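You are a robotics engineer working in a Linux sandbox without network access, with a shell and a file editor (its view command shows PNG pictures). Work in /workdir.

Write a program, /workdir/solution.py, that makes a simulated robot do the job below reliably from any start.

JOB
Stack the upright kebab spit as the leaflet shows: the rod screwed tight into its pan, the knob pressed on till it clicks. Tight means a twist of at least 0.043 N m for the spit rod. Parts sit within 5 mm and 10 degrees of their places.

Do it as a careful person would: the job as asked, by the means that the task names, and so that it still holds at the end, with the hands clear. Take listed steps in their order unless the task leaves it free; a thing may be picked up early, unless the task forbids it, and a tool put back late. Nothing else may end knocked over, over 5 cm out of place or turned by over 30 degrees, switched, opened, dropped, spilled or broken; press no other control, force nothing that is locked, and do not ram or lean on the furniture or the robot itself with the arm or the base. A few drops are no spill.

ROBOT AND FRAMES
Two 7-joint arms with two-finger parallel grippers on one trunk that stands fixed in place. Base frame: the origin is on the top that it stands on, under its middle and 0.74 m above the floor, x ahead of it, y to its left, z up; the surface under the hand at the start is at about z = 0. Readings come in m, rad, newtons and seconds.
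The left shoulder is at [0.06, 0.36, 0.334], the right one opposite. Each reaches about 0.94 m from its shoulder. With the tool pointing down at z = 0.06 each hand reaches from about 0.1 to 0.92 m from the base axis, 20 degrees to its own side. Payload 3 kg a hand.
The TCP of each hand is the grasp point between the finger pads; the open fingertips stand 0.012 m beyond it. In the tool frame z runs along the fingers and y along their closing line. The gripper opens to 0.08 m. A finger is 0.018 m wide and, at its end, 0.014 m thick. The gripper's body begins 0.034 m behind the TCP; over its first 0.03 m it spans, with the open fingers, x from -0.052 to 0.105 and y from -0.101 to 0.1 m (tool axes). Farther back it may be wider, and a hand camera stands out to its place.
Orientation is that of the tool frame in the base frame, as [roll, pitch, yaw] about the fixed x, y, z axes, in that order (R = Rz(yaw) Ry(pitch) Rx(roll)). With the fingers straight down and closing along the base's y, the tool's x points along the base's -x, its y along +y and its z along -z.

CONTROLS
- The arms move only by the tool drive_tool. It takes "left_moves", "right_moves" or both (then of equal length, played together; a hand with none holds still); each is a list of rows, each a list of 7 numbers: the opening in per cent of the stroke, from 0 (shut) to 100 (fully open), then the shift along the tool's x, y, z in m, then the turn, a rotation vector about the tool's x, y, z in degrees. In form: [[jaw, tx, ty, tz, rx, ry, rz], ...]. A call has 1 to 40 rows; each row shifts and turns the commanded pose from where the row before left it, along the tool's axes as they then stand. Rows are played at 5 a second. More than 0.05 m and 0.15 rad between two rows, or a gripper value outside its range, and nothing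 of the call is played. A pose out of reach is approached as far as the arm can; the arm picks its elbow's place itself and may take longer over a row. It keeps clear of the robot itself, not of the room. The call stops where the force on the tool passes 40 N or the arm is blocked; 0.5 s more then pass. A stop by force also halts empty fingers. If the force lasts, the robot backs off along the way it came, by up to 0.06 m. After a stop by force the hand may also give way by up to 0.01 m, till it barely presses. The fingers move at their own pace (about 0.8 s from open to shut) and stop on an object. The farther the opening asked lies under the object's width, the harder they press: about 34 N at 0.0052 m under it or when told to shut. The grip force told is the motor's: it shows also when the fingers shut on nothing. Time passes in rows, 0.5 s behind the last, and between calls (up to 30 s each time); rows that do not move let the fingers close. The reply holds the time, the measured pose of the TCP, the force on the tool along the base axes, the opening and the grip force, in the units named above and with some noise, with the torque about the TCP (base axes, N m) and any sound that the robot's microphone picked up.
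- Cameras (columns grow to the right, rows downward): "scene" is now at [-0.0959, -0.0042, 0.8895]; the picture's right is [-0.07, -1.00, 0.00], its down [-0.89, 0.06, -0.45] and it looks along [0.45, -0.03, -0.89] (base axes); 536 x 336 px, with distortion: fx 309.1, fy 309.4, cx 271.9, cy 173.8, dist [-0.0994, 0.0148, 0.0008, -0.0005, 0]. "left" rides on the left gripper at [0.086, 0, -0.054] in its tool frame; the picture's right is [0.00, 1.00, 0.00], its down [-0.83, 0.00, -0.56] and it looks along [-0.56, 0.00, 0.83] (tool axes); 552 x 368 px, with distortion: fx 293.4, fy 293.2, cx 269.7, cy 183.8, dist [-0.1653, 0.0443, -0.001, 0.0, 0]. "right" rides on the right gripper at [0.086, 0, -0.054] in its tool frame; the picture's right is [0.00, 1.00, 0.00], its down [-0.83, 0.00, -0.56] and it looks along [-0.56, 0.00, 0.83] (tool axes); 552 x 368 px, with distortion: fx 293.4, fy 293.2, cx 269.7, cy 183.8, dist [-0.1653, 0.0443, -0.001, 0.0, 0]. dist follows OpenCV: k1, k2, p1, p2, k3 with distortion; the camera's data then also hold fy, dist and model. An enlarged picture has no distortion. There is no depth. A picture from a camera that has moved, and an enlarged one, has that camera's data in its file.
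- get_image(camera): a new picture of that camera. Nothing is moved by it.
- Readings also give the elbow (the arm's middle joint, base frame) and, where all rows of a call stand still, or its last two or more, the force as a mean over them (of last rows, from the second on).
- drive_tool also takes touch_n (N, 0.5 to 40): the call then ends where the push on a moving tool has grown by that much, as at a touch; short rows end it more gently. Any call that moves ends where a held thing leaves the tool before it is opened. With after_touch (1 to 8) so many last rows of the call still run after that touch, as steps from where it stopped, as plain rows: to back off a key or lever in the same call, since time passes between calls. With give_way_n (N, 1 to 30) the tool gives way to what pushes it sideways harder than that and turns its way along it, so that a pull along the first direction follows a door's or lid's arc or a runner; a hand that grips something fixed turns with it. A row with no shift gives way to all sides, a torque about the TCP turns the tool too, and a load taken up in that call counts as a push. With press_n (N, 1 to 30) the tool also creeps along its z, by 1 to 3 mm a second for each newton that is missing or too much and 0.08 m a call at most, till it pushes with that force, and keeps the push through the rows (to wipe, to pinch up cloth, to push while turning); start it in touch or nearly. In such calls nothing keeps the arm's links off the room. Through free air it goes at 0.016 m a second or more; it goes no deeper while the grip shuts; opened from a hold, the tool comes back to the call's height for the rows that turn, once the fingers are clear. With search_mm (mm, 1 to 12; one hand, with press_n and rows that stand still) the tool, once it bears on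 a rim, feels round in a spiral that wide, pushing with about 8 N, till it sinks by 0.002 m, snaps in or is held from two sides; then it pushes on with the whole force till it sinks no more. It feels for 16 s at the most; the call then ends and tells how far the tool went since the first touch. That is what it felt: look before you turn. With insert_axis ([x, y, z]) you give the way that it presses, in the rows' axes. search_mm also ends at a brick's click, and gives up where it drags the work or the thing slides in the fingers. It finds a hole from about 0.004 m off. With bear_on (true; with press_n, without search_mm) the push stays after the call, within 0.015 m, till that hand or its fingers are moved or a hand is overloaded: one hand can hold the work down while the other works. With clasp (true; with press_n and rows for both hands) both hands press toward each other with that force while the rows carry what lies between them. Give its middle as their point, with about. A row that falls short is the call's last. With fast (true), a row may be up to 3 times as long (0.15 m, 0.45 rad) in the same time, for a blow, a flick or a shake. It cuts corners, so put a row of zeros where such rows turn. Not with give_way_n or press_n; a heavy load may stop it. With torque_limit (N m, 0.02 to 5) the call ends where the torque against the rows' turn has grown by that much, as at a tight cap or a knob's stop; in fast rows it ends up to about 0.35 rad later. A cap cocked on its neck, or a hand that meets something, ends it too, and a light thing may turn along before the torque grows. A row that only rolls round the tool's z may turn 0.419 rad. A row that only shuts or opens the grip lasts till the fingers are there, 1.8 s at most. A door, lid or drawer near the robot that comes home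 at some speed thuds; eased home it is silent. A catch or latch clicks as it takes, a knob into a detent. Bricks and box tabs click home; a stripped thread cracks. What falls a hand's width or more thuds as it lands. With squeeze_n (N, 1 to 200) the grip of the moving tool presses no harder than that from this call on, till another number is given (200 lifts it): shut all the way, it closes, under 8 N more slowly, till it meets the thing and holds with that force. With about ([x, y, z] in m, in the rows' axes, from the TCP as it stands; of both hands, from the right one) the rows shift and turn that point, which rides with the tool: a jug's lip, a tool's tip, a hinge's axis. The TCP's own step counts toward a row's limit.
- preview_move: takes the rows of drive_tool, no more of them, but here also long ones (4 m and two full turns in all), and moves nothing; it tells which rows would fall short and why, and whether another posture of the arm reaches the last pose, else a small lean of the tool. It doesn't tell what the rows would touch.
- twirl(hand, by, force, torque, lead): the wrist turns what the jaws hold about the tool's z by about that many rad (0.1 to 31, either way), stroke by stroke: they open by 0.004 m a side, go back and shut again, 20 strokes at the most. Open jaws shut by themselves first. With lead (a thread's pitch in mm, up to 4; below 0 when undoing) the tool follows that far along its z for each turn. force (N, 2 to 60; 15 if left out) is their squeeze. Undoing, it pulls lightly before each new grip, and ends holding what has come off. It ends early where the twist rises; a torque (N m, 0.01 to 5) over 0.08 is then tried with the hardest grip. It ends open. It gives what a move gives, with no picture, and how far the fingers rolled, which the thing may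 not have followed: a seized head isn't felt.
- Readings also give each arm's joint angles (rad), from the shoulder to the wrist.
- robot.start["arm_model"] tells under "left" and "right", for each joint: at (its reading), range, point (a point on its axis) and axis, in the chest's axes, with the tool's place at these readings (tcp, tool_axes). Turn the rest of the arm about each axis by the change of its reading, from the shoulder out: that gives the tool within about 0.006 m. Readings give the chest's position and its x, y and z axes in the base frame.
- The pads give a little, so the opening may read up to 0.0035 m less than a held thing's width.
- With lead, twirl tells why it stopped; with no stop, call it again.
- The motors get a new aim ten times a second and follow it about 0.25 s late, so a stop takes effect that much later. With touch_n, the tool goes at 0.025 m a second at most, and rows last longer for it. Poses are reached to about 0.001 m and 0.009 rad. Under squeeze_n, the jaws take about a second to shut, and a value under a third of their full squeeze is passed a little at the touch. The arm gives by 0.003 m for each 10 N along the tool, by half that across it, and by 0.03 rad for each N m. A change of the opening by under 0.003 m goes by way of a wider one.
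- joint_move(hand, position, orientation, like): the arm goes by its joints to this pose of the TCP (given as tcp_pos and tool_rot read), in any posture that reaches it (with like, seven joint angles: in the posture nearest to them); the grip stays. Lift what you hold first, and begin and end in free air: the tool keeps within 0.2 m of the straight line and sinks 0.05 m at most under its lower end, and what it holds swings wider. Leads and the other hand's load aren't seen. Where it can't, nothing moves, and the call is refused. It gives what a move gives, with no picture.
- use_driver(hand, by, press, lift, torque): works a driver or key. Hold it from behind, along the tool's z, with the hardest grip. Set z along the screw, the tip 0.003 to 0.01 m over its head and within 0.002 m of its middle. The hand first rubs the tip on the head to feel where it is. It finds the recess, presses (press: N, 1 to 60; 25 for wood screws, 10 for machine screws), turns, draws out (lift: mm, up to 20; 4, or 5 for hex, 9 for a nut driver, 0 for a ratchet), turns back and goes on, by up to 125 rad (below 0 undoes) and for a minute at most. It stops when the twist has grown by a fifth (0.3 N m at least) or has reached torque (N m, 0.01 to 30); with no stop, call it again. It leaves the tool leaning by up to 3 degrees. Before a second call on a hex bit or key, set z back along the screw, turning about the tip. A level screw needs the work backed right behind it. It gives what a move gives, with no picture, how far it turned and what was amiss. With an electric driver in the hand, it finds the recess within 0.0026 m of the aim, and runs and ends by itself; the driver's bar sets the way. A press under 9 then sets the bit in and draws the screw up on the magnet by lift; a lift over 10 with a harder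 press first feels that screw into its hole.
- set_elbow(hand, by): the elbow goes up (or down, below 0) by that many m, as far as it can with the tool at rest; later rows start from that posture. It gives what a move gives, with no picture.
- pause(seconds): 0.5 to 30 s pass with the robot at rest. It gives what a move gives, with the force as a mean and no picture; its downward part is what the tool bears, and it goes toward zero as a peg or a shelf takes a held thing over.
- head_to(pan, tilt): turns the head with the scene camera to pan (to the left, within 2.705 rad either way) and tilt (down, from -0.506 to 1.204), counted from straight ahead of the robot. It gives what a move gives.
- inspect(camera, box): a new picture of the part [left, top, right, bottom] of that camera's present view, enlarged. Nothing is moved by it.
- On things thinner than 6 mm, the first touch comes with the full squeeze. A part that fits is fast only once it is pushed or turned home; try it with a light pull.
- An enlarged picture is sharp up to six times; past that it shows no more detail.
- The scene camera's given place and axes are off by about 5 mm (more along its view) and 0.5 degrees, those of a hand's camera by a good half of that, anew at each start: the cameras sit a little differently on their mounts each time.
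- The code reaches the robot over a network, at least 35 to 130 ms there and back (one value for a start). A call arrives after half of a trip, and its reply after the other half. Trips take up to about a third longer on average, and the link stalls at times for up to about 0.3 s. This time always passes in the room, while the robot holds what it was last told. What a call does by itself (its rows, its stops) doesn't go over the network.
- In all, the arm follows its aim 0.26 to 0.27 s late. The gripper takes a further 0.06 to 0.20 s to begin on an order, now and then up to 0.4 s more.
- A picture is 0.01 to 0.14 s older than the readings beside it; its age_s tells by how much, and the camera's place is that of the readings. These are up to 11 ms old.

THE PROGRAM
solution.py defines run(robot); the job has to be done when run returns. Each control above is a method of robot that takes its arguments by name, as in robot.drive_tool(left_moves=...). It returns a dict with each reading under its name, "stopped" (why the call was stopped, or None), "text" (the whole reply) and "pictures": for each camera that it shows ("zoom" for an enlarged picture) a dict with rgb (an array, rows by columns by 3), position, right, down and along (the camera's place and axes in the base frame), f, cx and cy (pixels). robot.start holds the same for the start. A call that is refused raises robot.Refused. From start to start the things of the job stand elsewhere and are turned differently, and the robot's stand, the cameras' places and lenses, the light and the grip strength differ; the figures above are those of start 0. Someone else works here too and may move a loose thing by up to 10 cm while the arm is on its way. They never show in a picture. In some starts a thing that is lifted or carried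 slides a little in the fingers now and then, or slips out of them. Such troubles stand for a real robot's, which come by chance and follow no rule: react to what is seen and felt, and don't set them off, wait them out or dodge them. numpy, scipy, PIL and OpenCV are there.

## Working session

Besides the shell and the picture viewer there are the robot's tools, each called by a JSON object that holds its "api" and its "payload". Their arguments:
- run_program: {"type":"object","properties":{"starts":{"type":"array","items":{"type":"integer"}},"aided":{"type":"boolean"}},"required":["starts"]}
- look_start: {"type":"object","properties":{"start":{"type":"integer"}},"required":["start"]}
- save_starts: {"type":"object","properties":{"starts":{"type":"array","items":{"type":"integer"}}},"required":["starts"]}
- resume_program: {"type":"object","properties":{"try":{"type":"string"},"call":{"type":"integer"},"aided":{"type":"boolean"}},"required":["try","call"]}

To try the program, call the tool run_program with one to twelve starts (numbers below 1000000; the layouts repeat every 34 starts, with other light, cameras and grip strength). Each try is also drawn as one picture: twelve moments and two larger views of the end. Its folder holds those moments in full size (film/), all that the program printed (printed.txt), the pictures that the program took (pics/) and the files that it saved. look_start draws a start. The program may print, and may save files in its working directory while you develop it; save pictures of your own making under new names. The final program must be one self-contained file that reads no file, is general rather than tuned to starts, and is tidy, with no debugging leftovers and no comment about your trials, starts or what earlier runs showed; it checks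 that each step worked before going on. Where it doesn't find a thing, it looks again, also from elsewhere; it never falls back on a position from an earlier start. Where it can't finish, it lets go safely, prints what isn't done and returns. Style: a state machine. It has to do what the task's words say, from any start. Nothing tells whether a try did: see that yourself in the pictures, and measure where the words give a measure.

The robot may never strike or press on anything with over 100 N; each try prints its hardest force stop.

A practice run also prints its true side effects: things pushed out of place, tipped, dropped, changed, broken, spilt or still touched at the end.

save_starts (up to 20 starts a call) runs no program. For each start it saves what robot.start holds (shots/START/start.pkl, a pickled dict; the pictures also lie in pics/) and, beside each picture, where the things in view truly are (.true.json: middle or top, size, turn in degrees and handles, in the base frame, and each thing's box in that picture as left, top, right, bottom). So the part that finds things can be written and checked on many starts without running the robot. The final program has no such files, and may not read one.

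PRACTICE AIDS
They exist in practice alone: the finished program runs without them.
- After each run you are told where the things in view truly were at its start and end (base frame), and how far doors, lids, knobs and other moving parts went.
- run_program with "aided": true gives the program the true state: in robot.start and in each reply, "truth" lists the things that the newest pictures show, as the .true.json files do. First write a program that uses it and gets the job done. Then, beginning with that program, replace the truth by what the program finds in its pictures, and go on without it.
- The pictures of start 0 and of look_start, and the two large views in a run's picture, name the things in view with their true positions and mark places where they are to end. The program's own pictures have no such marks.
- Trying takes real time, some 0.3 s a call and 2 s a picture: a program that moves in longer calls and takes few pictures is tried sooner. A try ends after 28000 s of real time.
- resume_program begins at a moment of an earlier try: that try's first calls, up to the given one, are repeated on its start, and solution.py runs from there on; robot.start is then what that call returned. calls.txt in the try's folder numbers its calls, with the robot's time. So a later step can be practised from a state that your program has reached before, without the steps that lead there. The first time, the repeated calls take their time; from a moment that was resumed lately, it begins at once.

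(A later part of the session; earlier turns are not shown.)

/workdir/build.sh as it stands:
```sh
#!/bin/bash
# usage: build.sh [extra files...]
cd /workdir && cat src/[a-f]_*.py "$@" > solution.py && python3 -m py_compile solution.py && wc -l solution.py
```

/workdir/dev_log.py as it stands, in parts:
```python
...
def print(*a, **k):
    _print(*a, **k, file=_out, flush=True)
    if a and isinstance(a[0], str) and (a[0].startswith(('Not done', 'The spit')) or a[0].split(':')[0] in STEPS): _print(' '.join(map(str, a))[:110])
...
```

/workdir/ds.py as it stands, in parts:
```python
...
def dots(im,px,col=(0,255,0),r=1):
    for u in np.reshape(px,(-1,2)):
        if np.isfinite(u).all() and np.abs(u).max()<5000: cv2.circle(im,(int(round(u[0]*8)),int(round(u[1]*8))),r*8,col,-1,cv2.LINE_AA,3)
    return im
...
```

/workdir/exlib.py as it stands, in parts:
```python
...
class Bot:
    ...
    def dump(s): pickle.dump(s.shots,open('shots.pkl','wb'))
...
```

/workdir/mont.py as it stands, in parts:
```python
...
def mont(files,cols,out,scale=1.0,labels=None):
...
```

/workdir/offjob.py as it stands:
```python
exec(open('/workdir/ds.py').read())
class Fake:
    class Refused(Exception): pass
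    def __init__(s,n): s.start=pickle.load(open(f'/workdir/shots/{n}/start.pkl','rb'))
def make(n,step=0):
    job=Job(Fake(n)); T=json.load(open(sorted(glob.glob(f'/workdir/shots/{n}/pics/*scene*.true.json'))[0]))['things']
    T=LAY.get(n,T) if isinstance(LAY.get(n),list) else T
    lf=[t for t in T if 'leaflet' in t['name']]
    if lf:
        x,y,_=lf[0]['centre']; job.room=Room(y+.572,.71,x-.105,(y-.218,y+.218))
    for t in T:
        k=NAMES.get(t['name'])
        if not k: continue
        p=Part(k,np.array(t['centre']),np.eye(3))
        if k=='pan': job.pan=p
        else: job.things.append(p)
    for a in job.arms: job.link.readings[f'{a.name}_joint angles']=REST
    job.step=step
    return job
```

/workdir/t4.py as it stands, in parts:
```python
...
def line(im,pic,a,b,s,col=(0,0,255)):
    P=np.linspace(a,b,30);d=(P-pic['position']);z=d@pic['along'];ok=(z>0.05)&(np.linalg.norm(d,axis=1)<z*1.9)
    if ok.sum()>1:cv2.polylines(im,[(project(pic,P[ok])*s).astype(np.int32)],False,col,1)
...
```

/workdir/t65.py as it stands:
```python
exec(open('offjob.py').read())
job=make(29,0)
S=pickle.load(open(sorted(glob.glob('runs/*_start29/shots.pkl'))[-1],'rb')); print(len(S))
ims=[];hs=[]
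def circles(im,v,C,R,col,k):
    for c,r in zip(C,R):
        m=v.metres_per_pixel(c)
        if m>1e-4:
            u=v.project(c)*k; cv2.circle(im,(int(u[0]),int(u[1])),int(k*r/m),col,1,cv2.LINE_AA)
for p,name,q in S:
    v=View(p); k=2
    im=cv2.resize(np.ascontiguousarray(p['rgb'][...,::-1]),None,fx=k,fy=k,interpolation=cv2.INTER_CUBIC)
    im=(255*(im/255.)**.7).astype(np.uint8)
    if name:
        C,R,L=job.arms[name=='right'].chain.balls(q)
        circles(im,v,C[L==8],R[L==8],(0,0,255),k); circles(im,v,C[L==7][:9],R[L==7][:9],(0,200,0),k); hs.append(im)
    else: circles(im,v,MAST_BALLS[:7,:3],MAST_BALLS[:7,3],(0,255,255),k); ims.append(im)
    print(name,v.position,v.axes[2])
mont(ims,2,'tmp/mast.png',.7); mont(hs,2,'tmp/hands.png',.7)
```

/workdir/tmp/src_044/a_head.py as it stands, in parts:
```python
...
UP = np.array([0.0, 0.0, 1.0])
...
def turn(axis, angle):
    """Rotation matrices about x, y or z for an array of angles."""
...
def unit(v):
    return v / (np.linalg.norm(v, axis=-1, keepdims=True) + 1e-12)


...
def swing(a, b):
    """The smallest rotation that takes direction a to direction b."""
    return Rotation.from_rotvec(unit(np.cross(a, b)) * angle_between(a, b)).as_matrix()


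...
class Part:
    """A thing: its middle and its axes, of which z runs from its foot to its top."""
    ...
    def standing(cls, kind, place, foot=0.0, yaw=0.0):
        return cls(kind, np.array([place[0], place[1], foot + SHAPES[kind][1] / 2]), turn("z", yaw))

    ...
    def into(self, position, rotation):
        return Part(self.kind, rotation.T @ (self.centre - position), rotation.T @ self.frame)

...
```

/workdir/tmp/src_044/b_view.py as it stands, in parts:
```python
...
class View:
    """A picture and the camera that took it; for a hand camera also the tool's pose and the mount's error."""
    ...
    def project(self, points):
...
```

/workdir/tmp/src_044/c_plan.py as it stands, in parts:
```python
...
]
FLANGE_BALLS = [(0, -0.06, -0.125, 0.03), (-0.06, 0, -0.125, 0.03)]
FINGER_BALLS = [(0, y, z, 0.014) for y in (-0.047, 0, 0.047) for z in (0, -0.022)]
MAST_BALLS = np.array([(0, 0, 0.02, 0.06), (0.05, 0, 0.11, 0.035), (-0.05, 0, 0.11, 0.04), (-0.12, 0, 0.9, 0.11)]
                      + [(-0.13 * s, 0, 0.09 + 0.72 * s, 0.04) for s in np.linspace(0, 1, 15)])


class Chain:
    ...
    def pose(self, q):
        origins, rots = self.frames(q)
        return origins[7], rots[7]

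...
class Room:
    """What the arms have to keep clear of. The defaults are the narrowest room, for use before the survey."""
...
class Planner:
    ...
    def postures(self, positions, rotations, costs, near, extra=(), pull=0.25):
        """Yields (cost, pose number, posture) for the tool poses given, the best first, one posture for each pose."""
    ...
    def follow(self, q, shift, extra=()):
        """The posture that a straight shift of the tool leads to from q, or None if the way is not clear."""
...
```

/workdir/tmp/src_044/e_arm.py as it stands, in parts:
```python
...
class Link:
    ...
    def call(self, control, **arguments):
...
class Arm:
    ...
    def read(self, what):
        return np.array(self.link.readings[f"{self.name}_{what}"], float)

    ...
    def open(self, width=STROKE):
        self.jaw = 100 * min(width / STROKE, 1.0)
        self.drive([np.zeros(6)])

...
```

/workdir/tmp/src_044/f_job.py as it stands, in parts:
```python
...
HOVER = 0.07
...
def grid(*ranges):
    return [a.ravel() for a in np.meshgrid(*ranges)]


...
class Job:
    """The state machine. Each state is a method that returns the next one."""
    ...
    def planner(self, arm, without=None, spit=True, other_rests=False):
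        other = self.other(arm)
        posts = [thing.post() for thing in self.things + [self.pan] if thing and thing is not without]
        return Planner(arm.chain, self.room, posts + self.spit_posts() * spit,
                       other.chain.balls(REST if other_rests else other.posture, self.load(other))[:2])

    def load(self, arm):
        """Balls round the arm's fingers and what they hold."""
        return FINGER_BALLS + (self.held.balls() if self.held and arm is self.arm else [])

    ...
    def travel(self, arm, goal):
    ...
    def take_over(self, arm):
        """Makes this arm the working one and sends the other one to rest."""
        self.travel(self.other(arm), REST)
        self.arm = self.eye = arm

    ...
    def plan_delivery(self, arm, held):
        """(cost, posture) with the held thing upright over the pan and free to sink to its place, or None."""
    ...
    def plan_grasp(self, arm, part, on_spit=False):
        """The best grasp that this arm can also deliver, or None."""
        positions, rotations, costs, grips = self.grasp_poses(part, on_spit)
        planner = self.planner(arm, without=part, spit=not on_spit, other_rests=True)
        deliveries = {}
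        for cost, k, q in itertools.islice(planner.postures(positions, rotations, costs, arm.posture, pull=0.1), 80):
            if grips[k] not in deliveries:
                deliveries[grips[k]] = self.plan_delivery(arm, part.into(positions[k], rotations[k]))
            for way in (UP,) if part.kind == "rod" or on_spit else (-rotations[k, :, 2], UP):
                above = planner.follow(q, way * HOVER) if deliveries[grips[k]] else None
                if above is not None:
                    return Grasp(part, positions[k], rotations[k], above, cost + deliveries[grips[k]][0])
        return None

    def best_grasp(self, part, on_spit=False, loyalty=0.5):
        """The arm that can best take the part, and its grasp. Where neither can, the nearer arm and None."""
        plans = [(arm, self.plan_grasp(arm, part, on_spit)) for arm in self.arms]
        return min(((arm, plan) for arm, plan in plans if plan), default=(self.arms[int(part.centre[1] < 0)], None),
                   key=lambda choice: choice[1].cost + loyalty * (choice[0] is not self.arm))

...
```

View /workdir/tmp/mast.png

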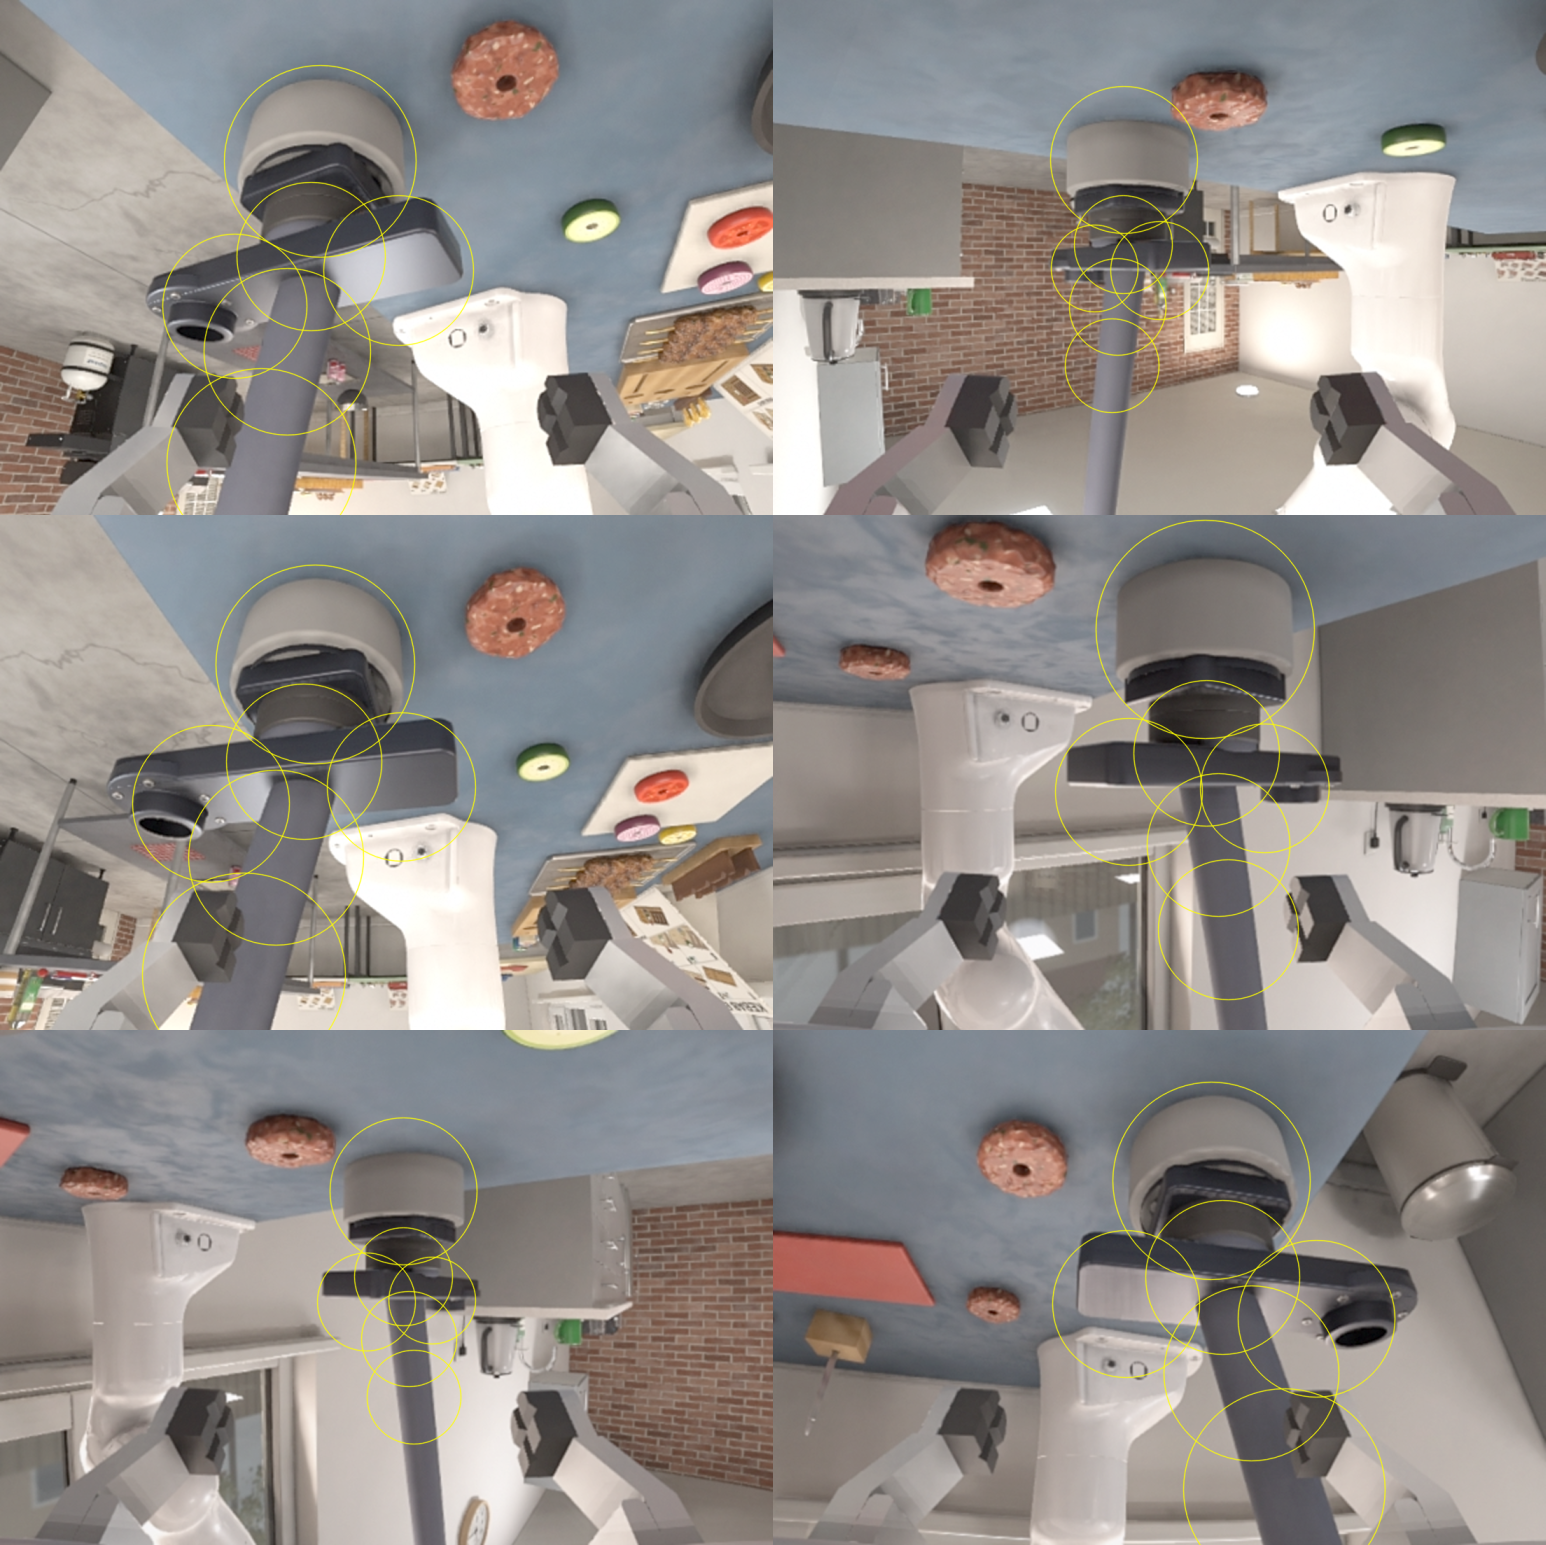

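View /workdir/tmp/hands.png

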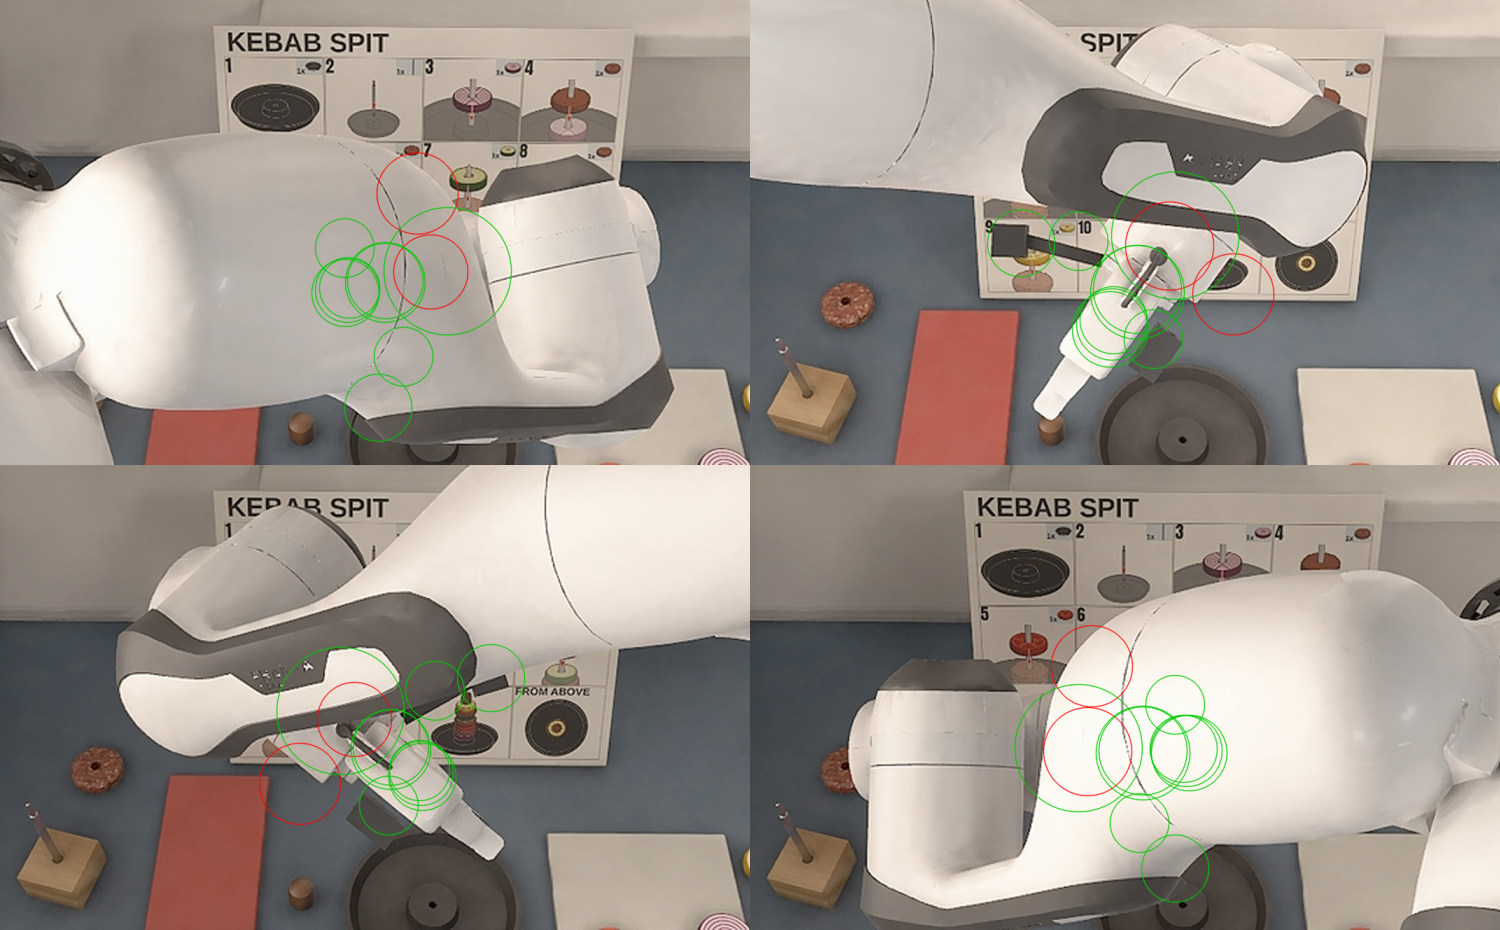

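```bash
cd /workdir && cp runs/048_start29/shots.pkl tmp/mast_shots.pkl && cat > dev_mast.py <<'EOF'

def _mast(self):
    say = lambda *a: _print(*a)
    shots = []
    for arm in self.arms:
        self.take_over(arm)
        for spot in ((.33, 0, .55), (.36, 0, .5)):
            spot = np.array(spot); eye = np.array([-.07, 0, .91]); z0 = unit(eye - spot)
            z = z0 if not len(shots) % 2 else unit(z0 + [0, .35, 0])
            R = swing(UP, z) @ turn('z', np.radians(np.arange(0, 360, 15)))
            P = spot + R[:, :, 2] * .1
            for _, _, q in itertools.islice(self.planner(arm).postures(P, R, np.zeros(len(R)), arm.posture, FINGER_BALLS), 4):
                try: self.travel(arm, q)
                except Retry as e: say(e); continue
                self.link.call("head_to", pan=0.0, tilt=math.atan2(z0[2], -z0[0]))
                shots.append((self.link.call("inspect", camera="scene", box=[138, 80, 398, 256])["pictures"]["zoom"], arm.name, arm.posture)); break
    pickle.dump(shots, open('shots.pkl', 'wb'))
    return None
Job.choose = _mast
EOF
./build.sh dev_log.py dev_mast.py; sed -i "s/mont(ims,2,'tmp\/mast.png',.7); //" t65.py
```

```text
1713 solution.py
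```

{"api": "run_program", "payload": {"starts": [29], "aided": true}}

```text
start 29: the program ran to its end; ended at 64 s after 43 calls; force stops 0; side effects: none; picture: runs/049_start29/film.png
truly, at the start (base frame, m): spit drip pan middle [0.345, -0.051, 0.01], turned -95.0 degrees; onion slice middle [0.309, -0.337, 0.015], turned 174.0 degrees; kefta patty middle [0.117, 0.011, 0.009], turned -5.0 degrees; tomato slice middle [0.295, -0.225, 0.014], turned -103.0 degrees; kefta patty middle [0.166, 0.215, 0.009], turned -136.0 degrees; zucchini slice middle [0.16, -0.162, 0.007], turned -136.0 degrees; kefta patty middle [0.509, 0.315, 0.009], turned -74.0 degrees; lemon slice middle [0.397, -0.403, 0.006], turned -114.0 degrees; spit rod middle [0.382, 0.324, 0.075], turned -104.0 degrees; spit knob middle [0.359, 0.081, 0.015], turned -154.0 degrees; leaflet middle [0.619, -0.04, 0.133], turned -90.0 degrees; rod holder middle [0.382, 0.324, 0.02], turned -104.0 degrees; meat board middle [0.37, 0.18, 0.004], turned -90.0 degrees
truly, at the end (base frame, m): spit drip pan middle [0.345, -0.051, 0.01], turned -95.0 degrees; onion slice middle [0.309, -0.337, 0.015], turned 174.0 degrees; kefta patty middle [0.117, 0.011, 0.009], turned -5.0 degrees; tomato slice middle [0.295, -0.225, 0.014], turned -103.0 degrees; kefta patty middle [0.166, 0.215, 0.009], turned -136.0 degrees; zucchini slice middle [0.16, -0.162, 0.007], turned -136.0 degrees; kefta patty middle [0.509, 0.315, 0.009], turned -74.0 degrees; lemon slice middle [0.397, -0.403, 0.006], turned -114.0 degrees; spit rod middle [0.382, 0.324, 0.075], turned -104.0 degrees; spit knob middle [0.359, 0.081, 0.015], turned -154.0 degrees; window sash middle [0.217, 0.653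, 0.775], turned to 0.0 degrees (shut 0.0, open 80.0)
truly, parts that move: window sash turns from 0 (shut) to 80 (open) degrees: 0 at the start, 0 to 0 on the way, 0 at the end; second left window sash turns from 0 (shut) to 80 (open) degrees: 0 at the start, 0 to 0 on the way, 0 at the end
```

```bash
cd /workdir && python3 t65.py
```

```text
4
left [-0.0737  0.      0.918 ] [ 0.7433  0.0002 -0.6689]
left [-0.075   0.      0.9155] [ 0.7238  0.0002 -0.69  ]
right [-0.0738  0.      0.9178] [ 0.7422  0.0002 -0.6702]
right [-0.0749  0.      0.9157] [ 0.725   0.0002 -0.6887]
```

View /workdir/tmp/hands.png

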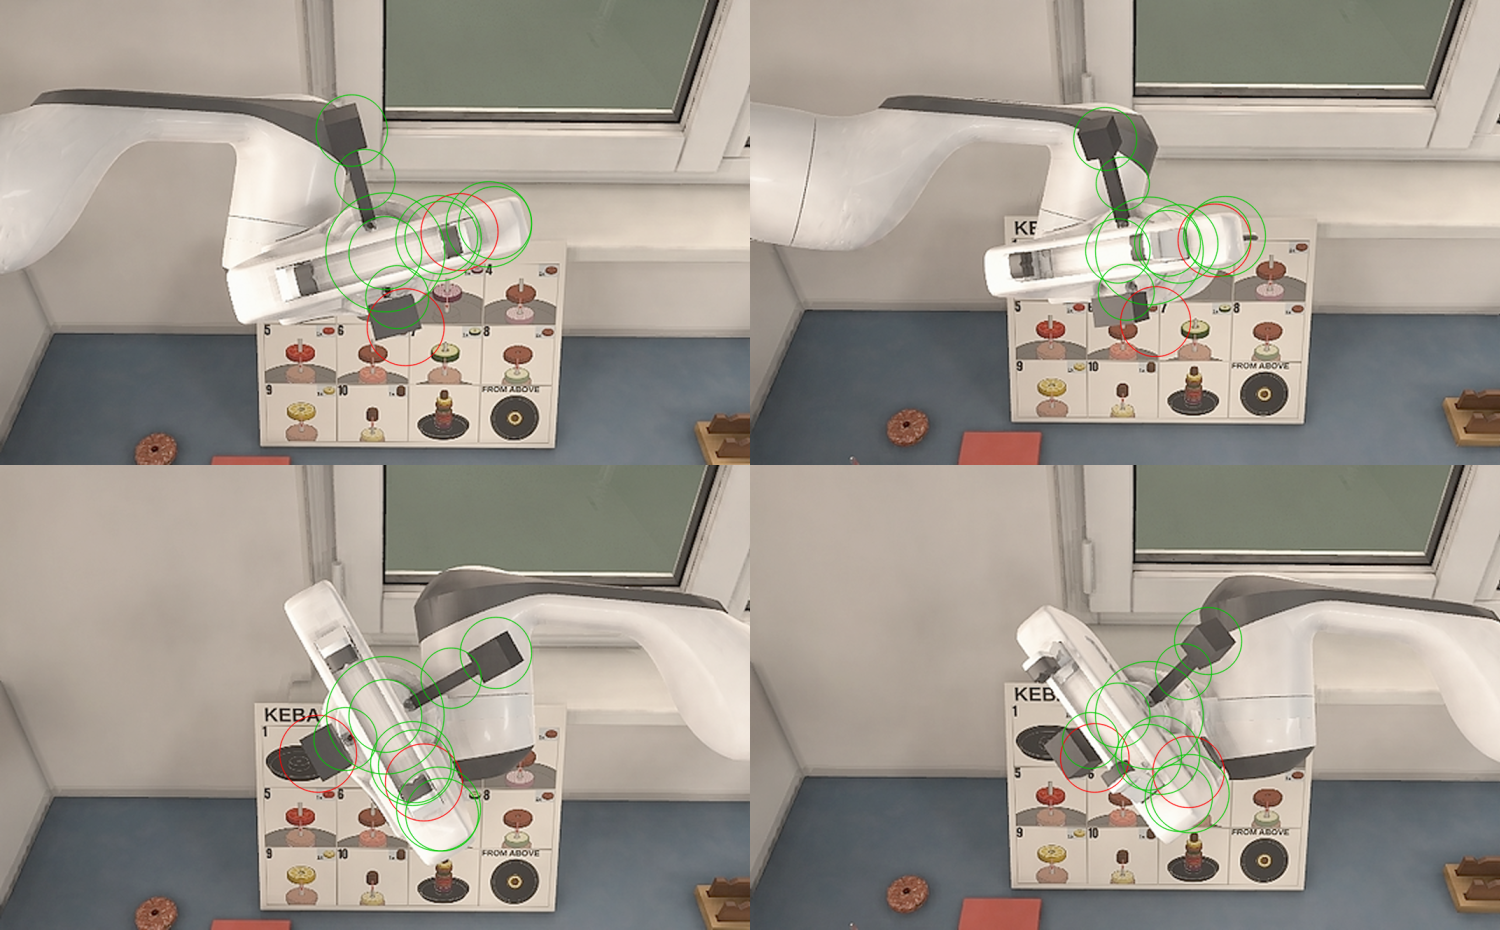

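```bash
cd /workdir && cat > t66.py <<'EOF'
exec(open('offjob.py').read())
S=pickle.load(open('tmp/mast_shots.pkl','rb'))
def box(im,v,lo,hi,col,k):
    P=np.array(list(itertools.product(*zip(lo,hi))))
    U=v.project(P)*k
    for i in range(8):
        for j in range(i):
            if bin(i^j).count('1')==1: cv2.line(im,tuple(U[i].astype(int)),tuple(U[j].astype(int)),col,1,cv2.LINE_AA)
ims=[]
for p,name,q in S:
    if name: continue
    v=View(p); k=3
    im=cv2.resize(np.ascontiguousarray(p['rgb'][...,::-1]),None,fx=k,fy=k,interpolation=cv2.INTER_CUBIC)
    im=(255*(im/255.)**.6).astype(np.uint8)
    box(im,v,(-.085,-.025,.089),(.073,.025,.105),(0,255,255),k)
    a=np.radians(np.arange(0,360,6))
    for z in (0,.045): dots(im,v.project(np.stack([.05*np.cos(a),.05*np.sin(a),z+0*a],1))*k,(0,0,255))
    dots(im,v.project(np.array([(-0.13 * s, 0, 0.09 + 0.72 * s) for s in np.linspace(0,.2,20)]))*k,(0,255,0))
    c=(v.project(np.array([0,0,.07]))*k).astype(int)
    ims.append(im[max(c[1]-330,0):c[1]+330,max(c[0]-400,0):c[0]+400])
mont(ims,3,'tmp/mast.png',.7)
EOF
python3 t66.py
```

```text
(no output)
```

View /workdir/tmp/mast.png

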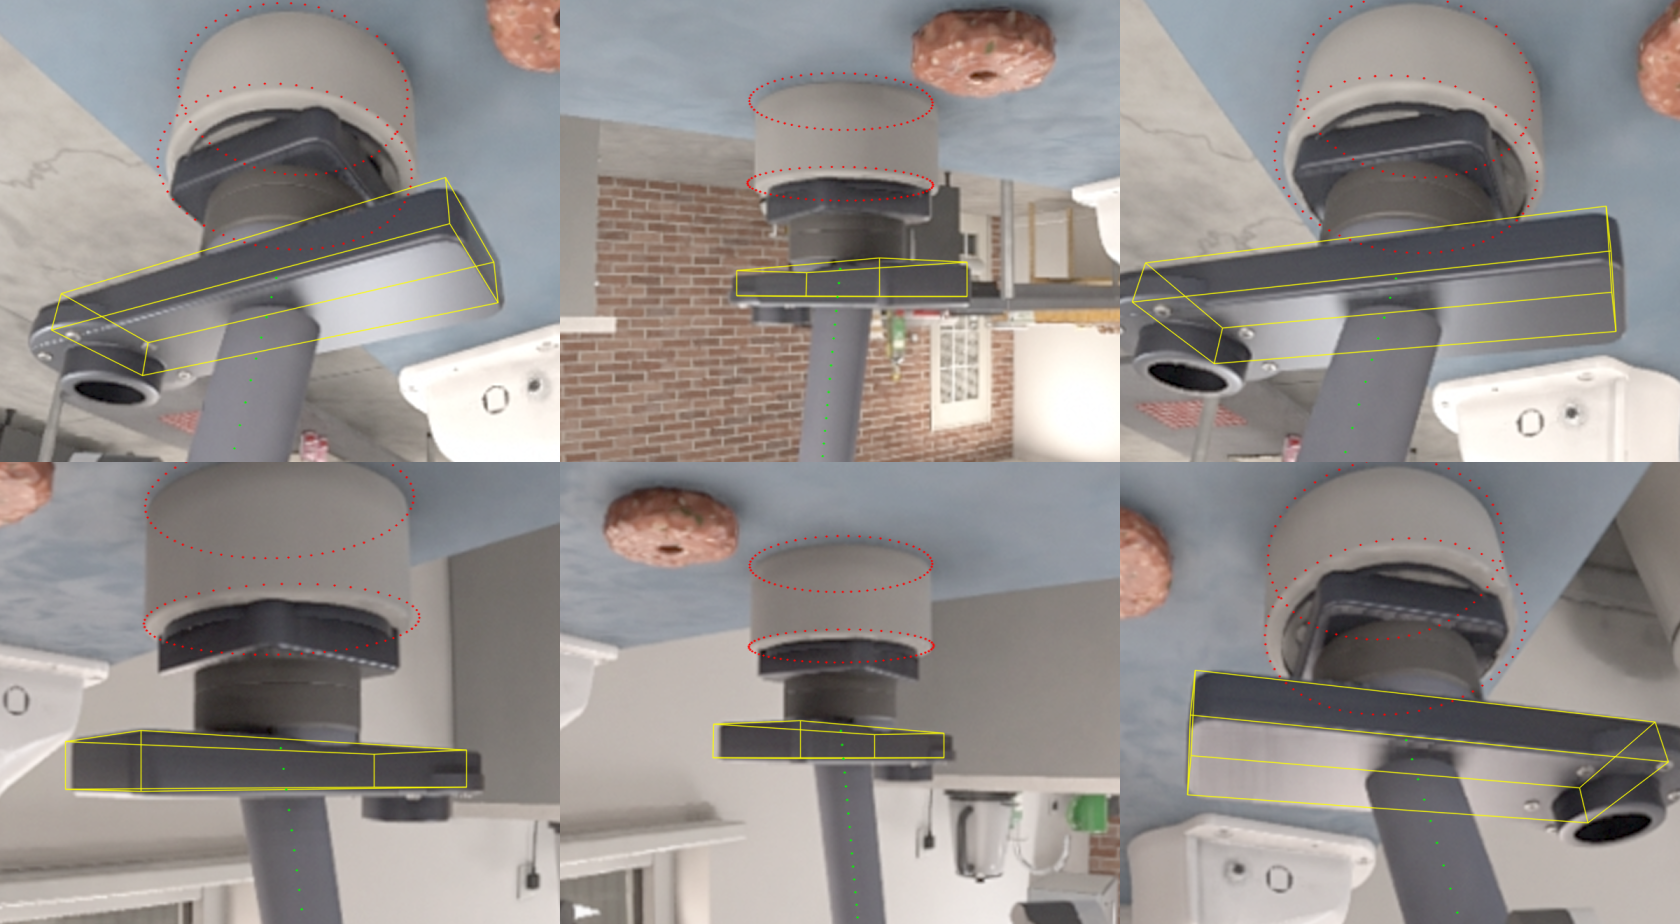

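```bash
cd /workdir && python3 - <<'EOF'
def sub(path, old, new):
    s = open(path).read()
    assert s.count(old) == 1, (path, old, s.count(old))
    open(path, "w").write(s.replace(old, new))
sub("src/c_plan.py", "FLANGE_BALLS = [(0, -0.06, -0.125, 0.03), (-0.06, 0, -0.125, 0.03)]", "FLANGE_BALLS = [(0, y, -0.125, 0.03) for y in (-0.06, 0.06)]")
sub("src/c_plan.py", '''MAST_BALLS = np.array([(0, 0, 0.02, 0.06), (0.05, 0, 0.11, 0.035), (-0.05, 0, 0.11, 0.04), (-0.12, 0, 0.9, 0.11)]
                      + [(-0.13 * s, 0, 0.09 + 0.72 * s, 0.04) for s in np.linspace(0, 1, 15)])
''', '''# Balls that cover the head's mast: its foot, the plate above that, the head and the pole.
MAST_BALLS = np.array([(0, 0, 0.022, 0.056), (0.059, -0.011, 0.099, 0.021), (0.059, 0.011, 0.099, 0.021),
                       (0.03, 0, 0.099, 0.03), (-0.055, 0, 0.105, 0.045), (-0.12, 0, 0.9, 0.11)]
                      + [(-0.13 * s, 0, 0.09 + 0.72 * s, 0.036) for s in np.linspace(0, 1, 15)])
''')
sub("src/f_job.py", '''        deliveries = {}
        for cost, k, q in itertools.islice(planner.postures(positions, rotations, costs, arm.posture, pull=0.1), 80):
            if grips[k] not in deliveries:
                deliveries[grips[k]] = self.plan_delivery(arm, part.into(positions[k], rotations[k]))
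            for way in (UP,) if part.kind == "rod" or on_spit else (-rotations[k, :, 2], UP):
                above = planner.follow(q, way * HOVER) if deliveries[grips[k]] else None
''', '''        deliveries = {}
        for cost, k, q in planner.postures(positions, rotations, costs, arm.posture, pull=0.1):
            if grips[k] not in deliveries:
                deliveries[grips[k]] = self.plan_delivery(arm, part.into(positions[k], rotations[k]))
            for way in (UP,) if part.kind == "rod" or on_spit else (-rotations[k, :, 2], UP):
                above = planner.follow(q, way * HOVER) if deliveries[grips[k]] else None
''')
EOF
cat > t61.py <<'EOF'
exec(open('offjob.py').read())
job=make(17,3); job.things=[]; job.room=Room(.55,.71,.515,(-.26,.18))
# true shapes: plate box and the hand's back box
plate=(np.array([-.09,-.026,.089]),np.array([.076,.026,.109]))
def pts(lo,hi): return np.stack(grid(*[np.linspace(a,b,9) for a,b in zip(lo,hi)]),1)
H=np.concatenate([pts((-.058,-.018,-.08),(-.027,.018,-.036)),pts((-.02,-.1,-.06),(.02,.1,-.034)),pts((-.031,-.1,-.11),(.031,.1,-.06)),pts((.07,-.015,-.08),(.105,.015,-.045)),pts((-.045,-.03,-.17),(.045,.03,-.11))])
def true_gap(plan):
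    g=[]
    top=job.arm.chain.pose(plan.above)[0]
    for s in np.linspace(0,1,8):
        P=plan.position*(1-s)+s*plan.top+H@plan.rotation.T
        g.append(np.linalg.norm(P-np.clip(P,*plate),axis=1).min())
    return min(g)
for kind in ('lemon','patty','knob'):
    for r in (.095,.105,.115,.128):
        row=[]; t=time.time()
        for a in np.radians([-90,-60,-30,-10,0,10,30,60,90]):
            p=Part.standing(kind,(r*math.cos(a),r*math.sin(a)))
            arm,plan=job.best_grasp(p)
            if plan: plan.top=arm.chain.pose(plan.above)[0]
            row.append(f"{arm.name[0]}{-math.degrees(math.asin(plan.rotation[2,0])):+3.0f}/{-1000*p.into(plan.position,plan.rotation).centre[0]:3.0f} g{true_gap(plan)*1000:2.0f}" if plan else '      .     ')
        print(kind,r,' '.join(row),f'{(time.time()-t)/9:.1f}s',flush=True)
job=make(27,6); job.things=[t for t in job.things if t.kind in('holder','lemon','knob')]
t=time.time(); arm,plan=job.best_grasp(Part.standing('patty',(.198,.540))); print(arm.name,plan,time.time()-t)
EOF
python3 t61.py
```

```text
lemon 0.095 l +9/  5 g25 l+18/ -2 g17       .            .            .            .            .      r+18/ -2 g17 l +9/  5 g26 0.5s
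lemon 0.105 l +9/ -1 g30 l +9/ -1 g16       .            .            .            .            .      r +9/ -1 g18 l +9/ -1 g29 0.8s
lemon 0.115 l +9/ -1 g40 l -0/ -0 g14 l+18/  4 g13 l+18/ 13 g15 l+18/ 13 g18 l+18/ 13 g16 l+18/  4 g14 l -0/  6 g20 l +9/ -1 g38 1.1s
lemon 0.128 l -0/ -0 g42 l -0/ -0 g26 l +9/  5 g13 l+18/ -2 g15 l+18/ -2 g13 l+18/ -2 g10 r+18/ -2 g13 l -0/ -0 g26 l +9/ -1 g50 1.2s
patty 0.095 l +9/  7 g26 l+18/ -1 g17       .            .            .            .            .      r+18/ -1 g17 l +9/  7 g27 0.5s
patty 0.105 l +9/ -0 g30 l +9/ -0 g16 l+18/ 16 g11       .            .            .      r+18/ 16 g11 r +9/ -0 g18 l +9/ -0 g29 0.8s
patty 0.115 l +9/ -0 g40 l -0/ -0 g14 l+18/  6 g13 l+18/ 16 g16 l+18/ 11 g15 l+18/ 16 g18 l+18/  6 g14 l -0/  7 g20 l +9/ -0 g38 1.0s
patty 0.128 l -0/ -0 g42 l -0/ -0 g26 l +9/  7 g13 l+18/ -1 g15 l+18/ -1 g13 l+18/ -1 g10 r +9/  7 g13 l -0/ -0 g26 l +9/ -0 g50 1.0s
knob 0.095 l+18/  0 g23 l+18/  0 g16       .            .            .            .            .      r+18/  0 g16 l+18/  0 g23 0.4s
knob 0.105 l +9/  0 g28 l +9/  0 g15 l+27/  3 g 6       .            .            .      r+27/  3 g 6 r+18/  0 g25 l +9/  0 g29 0.5s
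knob 0.115 l +9/  0 g38 l +9/  0 g26 l+27/ -4 g 6 l+27/ -1 g 6 l+27/ -1 g 5 l+27/ -1 g 6 r+27/ -4 g 6 r +9/  0 g26 l +9/  0 g38 0.7s
knob 0.128 l -0/ -0 g42 l -0/ -0 g26 l+18/  0 g20 l+18/  0 g14 l+18/  0 g12 l+18/  0 g 9 r+18/  0 g20 l -0/ -0 g26 l +9/  0 g49 0.8s
left Grasp(part=Part(kind='patty', centre=array([0.198, 0.54 , 0.009]), frame=array([[ 1., -0.,  0.],
       [ 0.,  1.,  0.],
       [ 0.,  0.,  1.]])), position=array([0.199 , 0.5412, 0.0162]), rotation=array([[-0.6113, -0.766 , -0.1986],
       [-0.7286,  0.6428, -0.2367],
       [ 0.309 ,  0.    , -0.9511]]), above=array([ 0.979 ,  0.4472, -1.6343,  2.9301,  0.7608,  0.7473, -0.5577]), cost=np.float64(7.0803111989321525)) 2.0332248210906982
```

```bash
cd /workdir && ./build.sh dev_log.py && cp -r src tmp/src_050
```

```text
1696 solution.py
```

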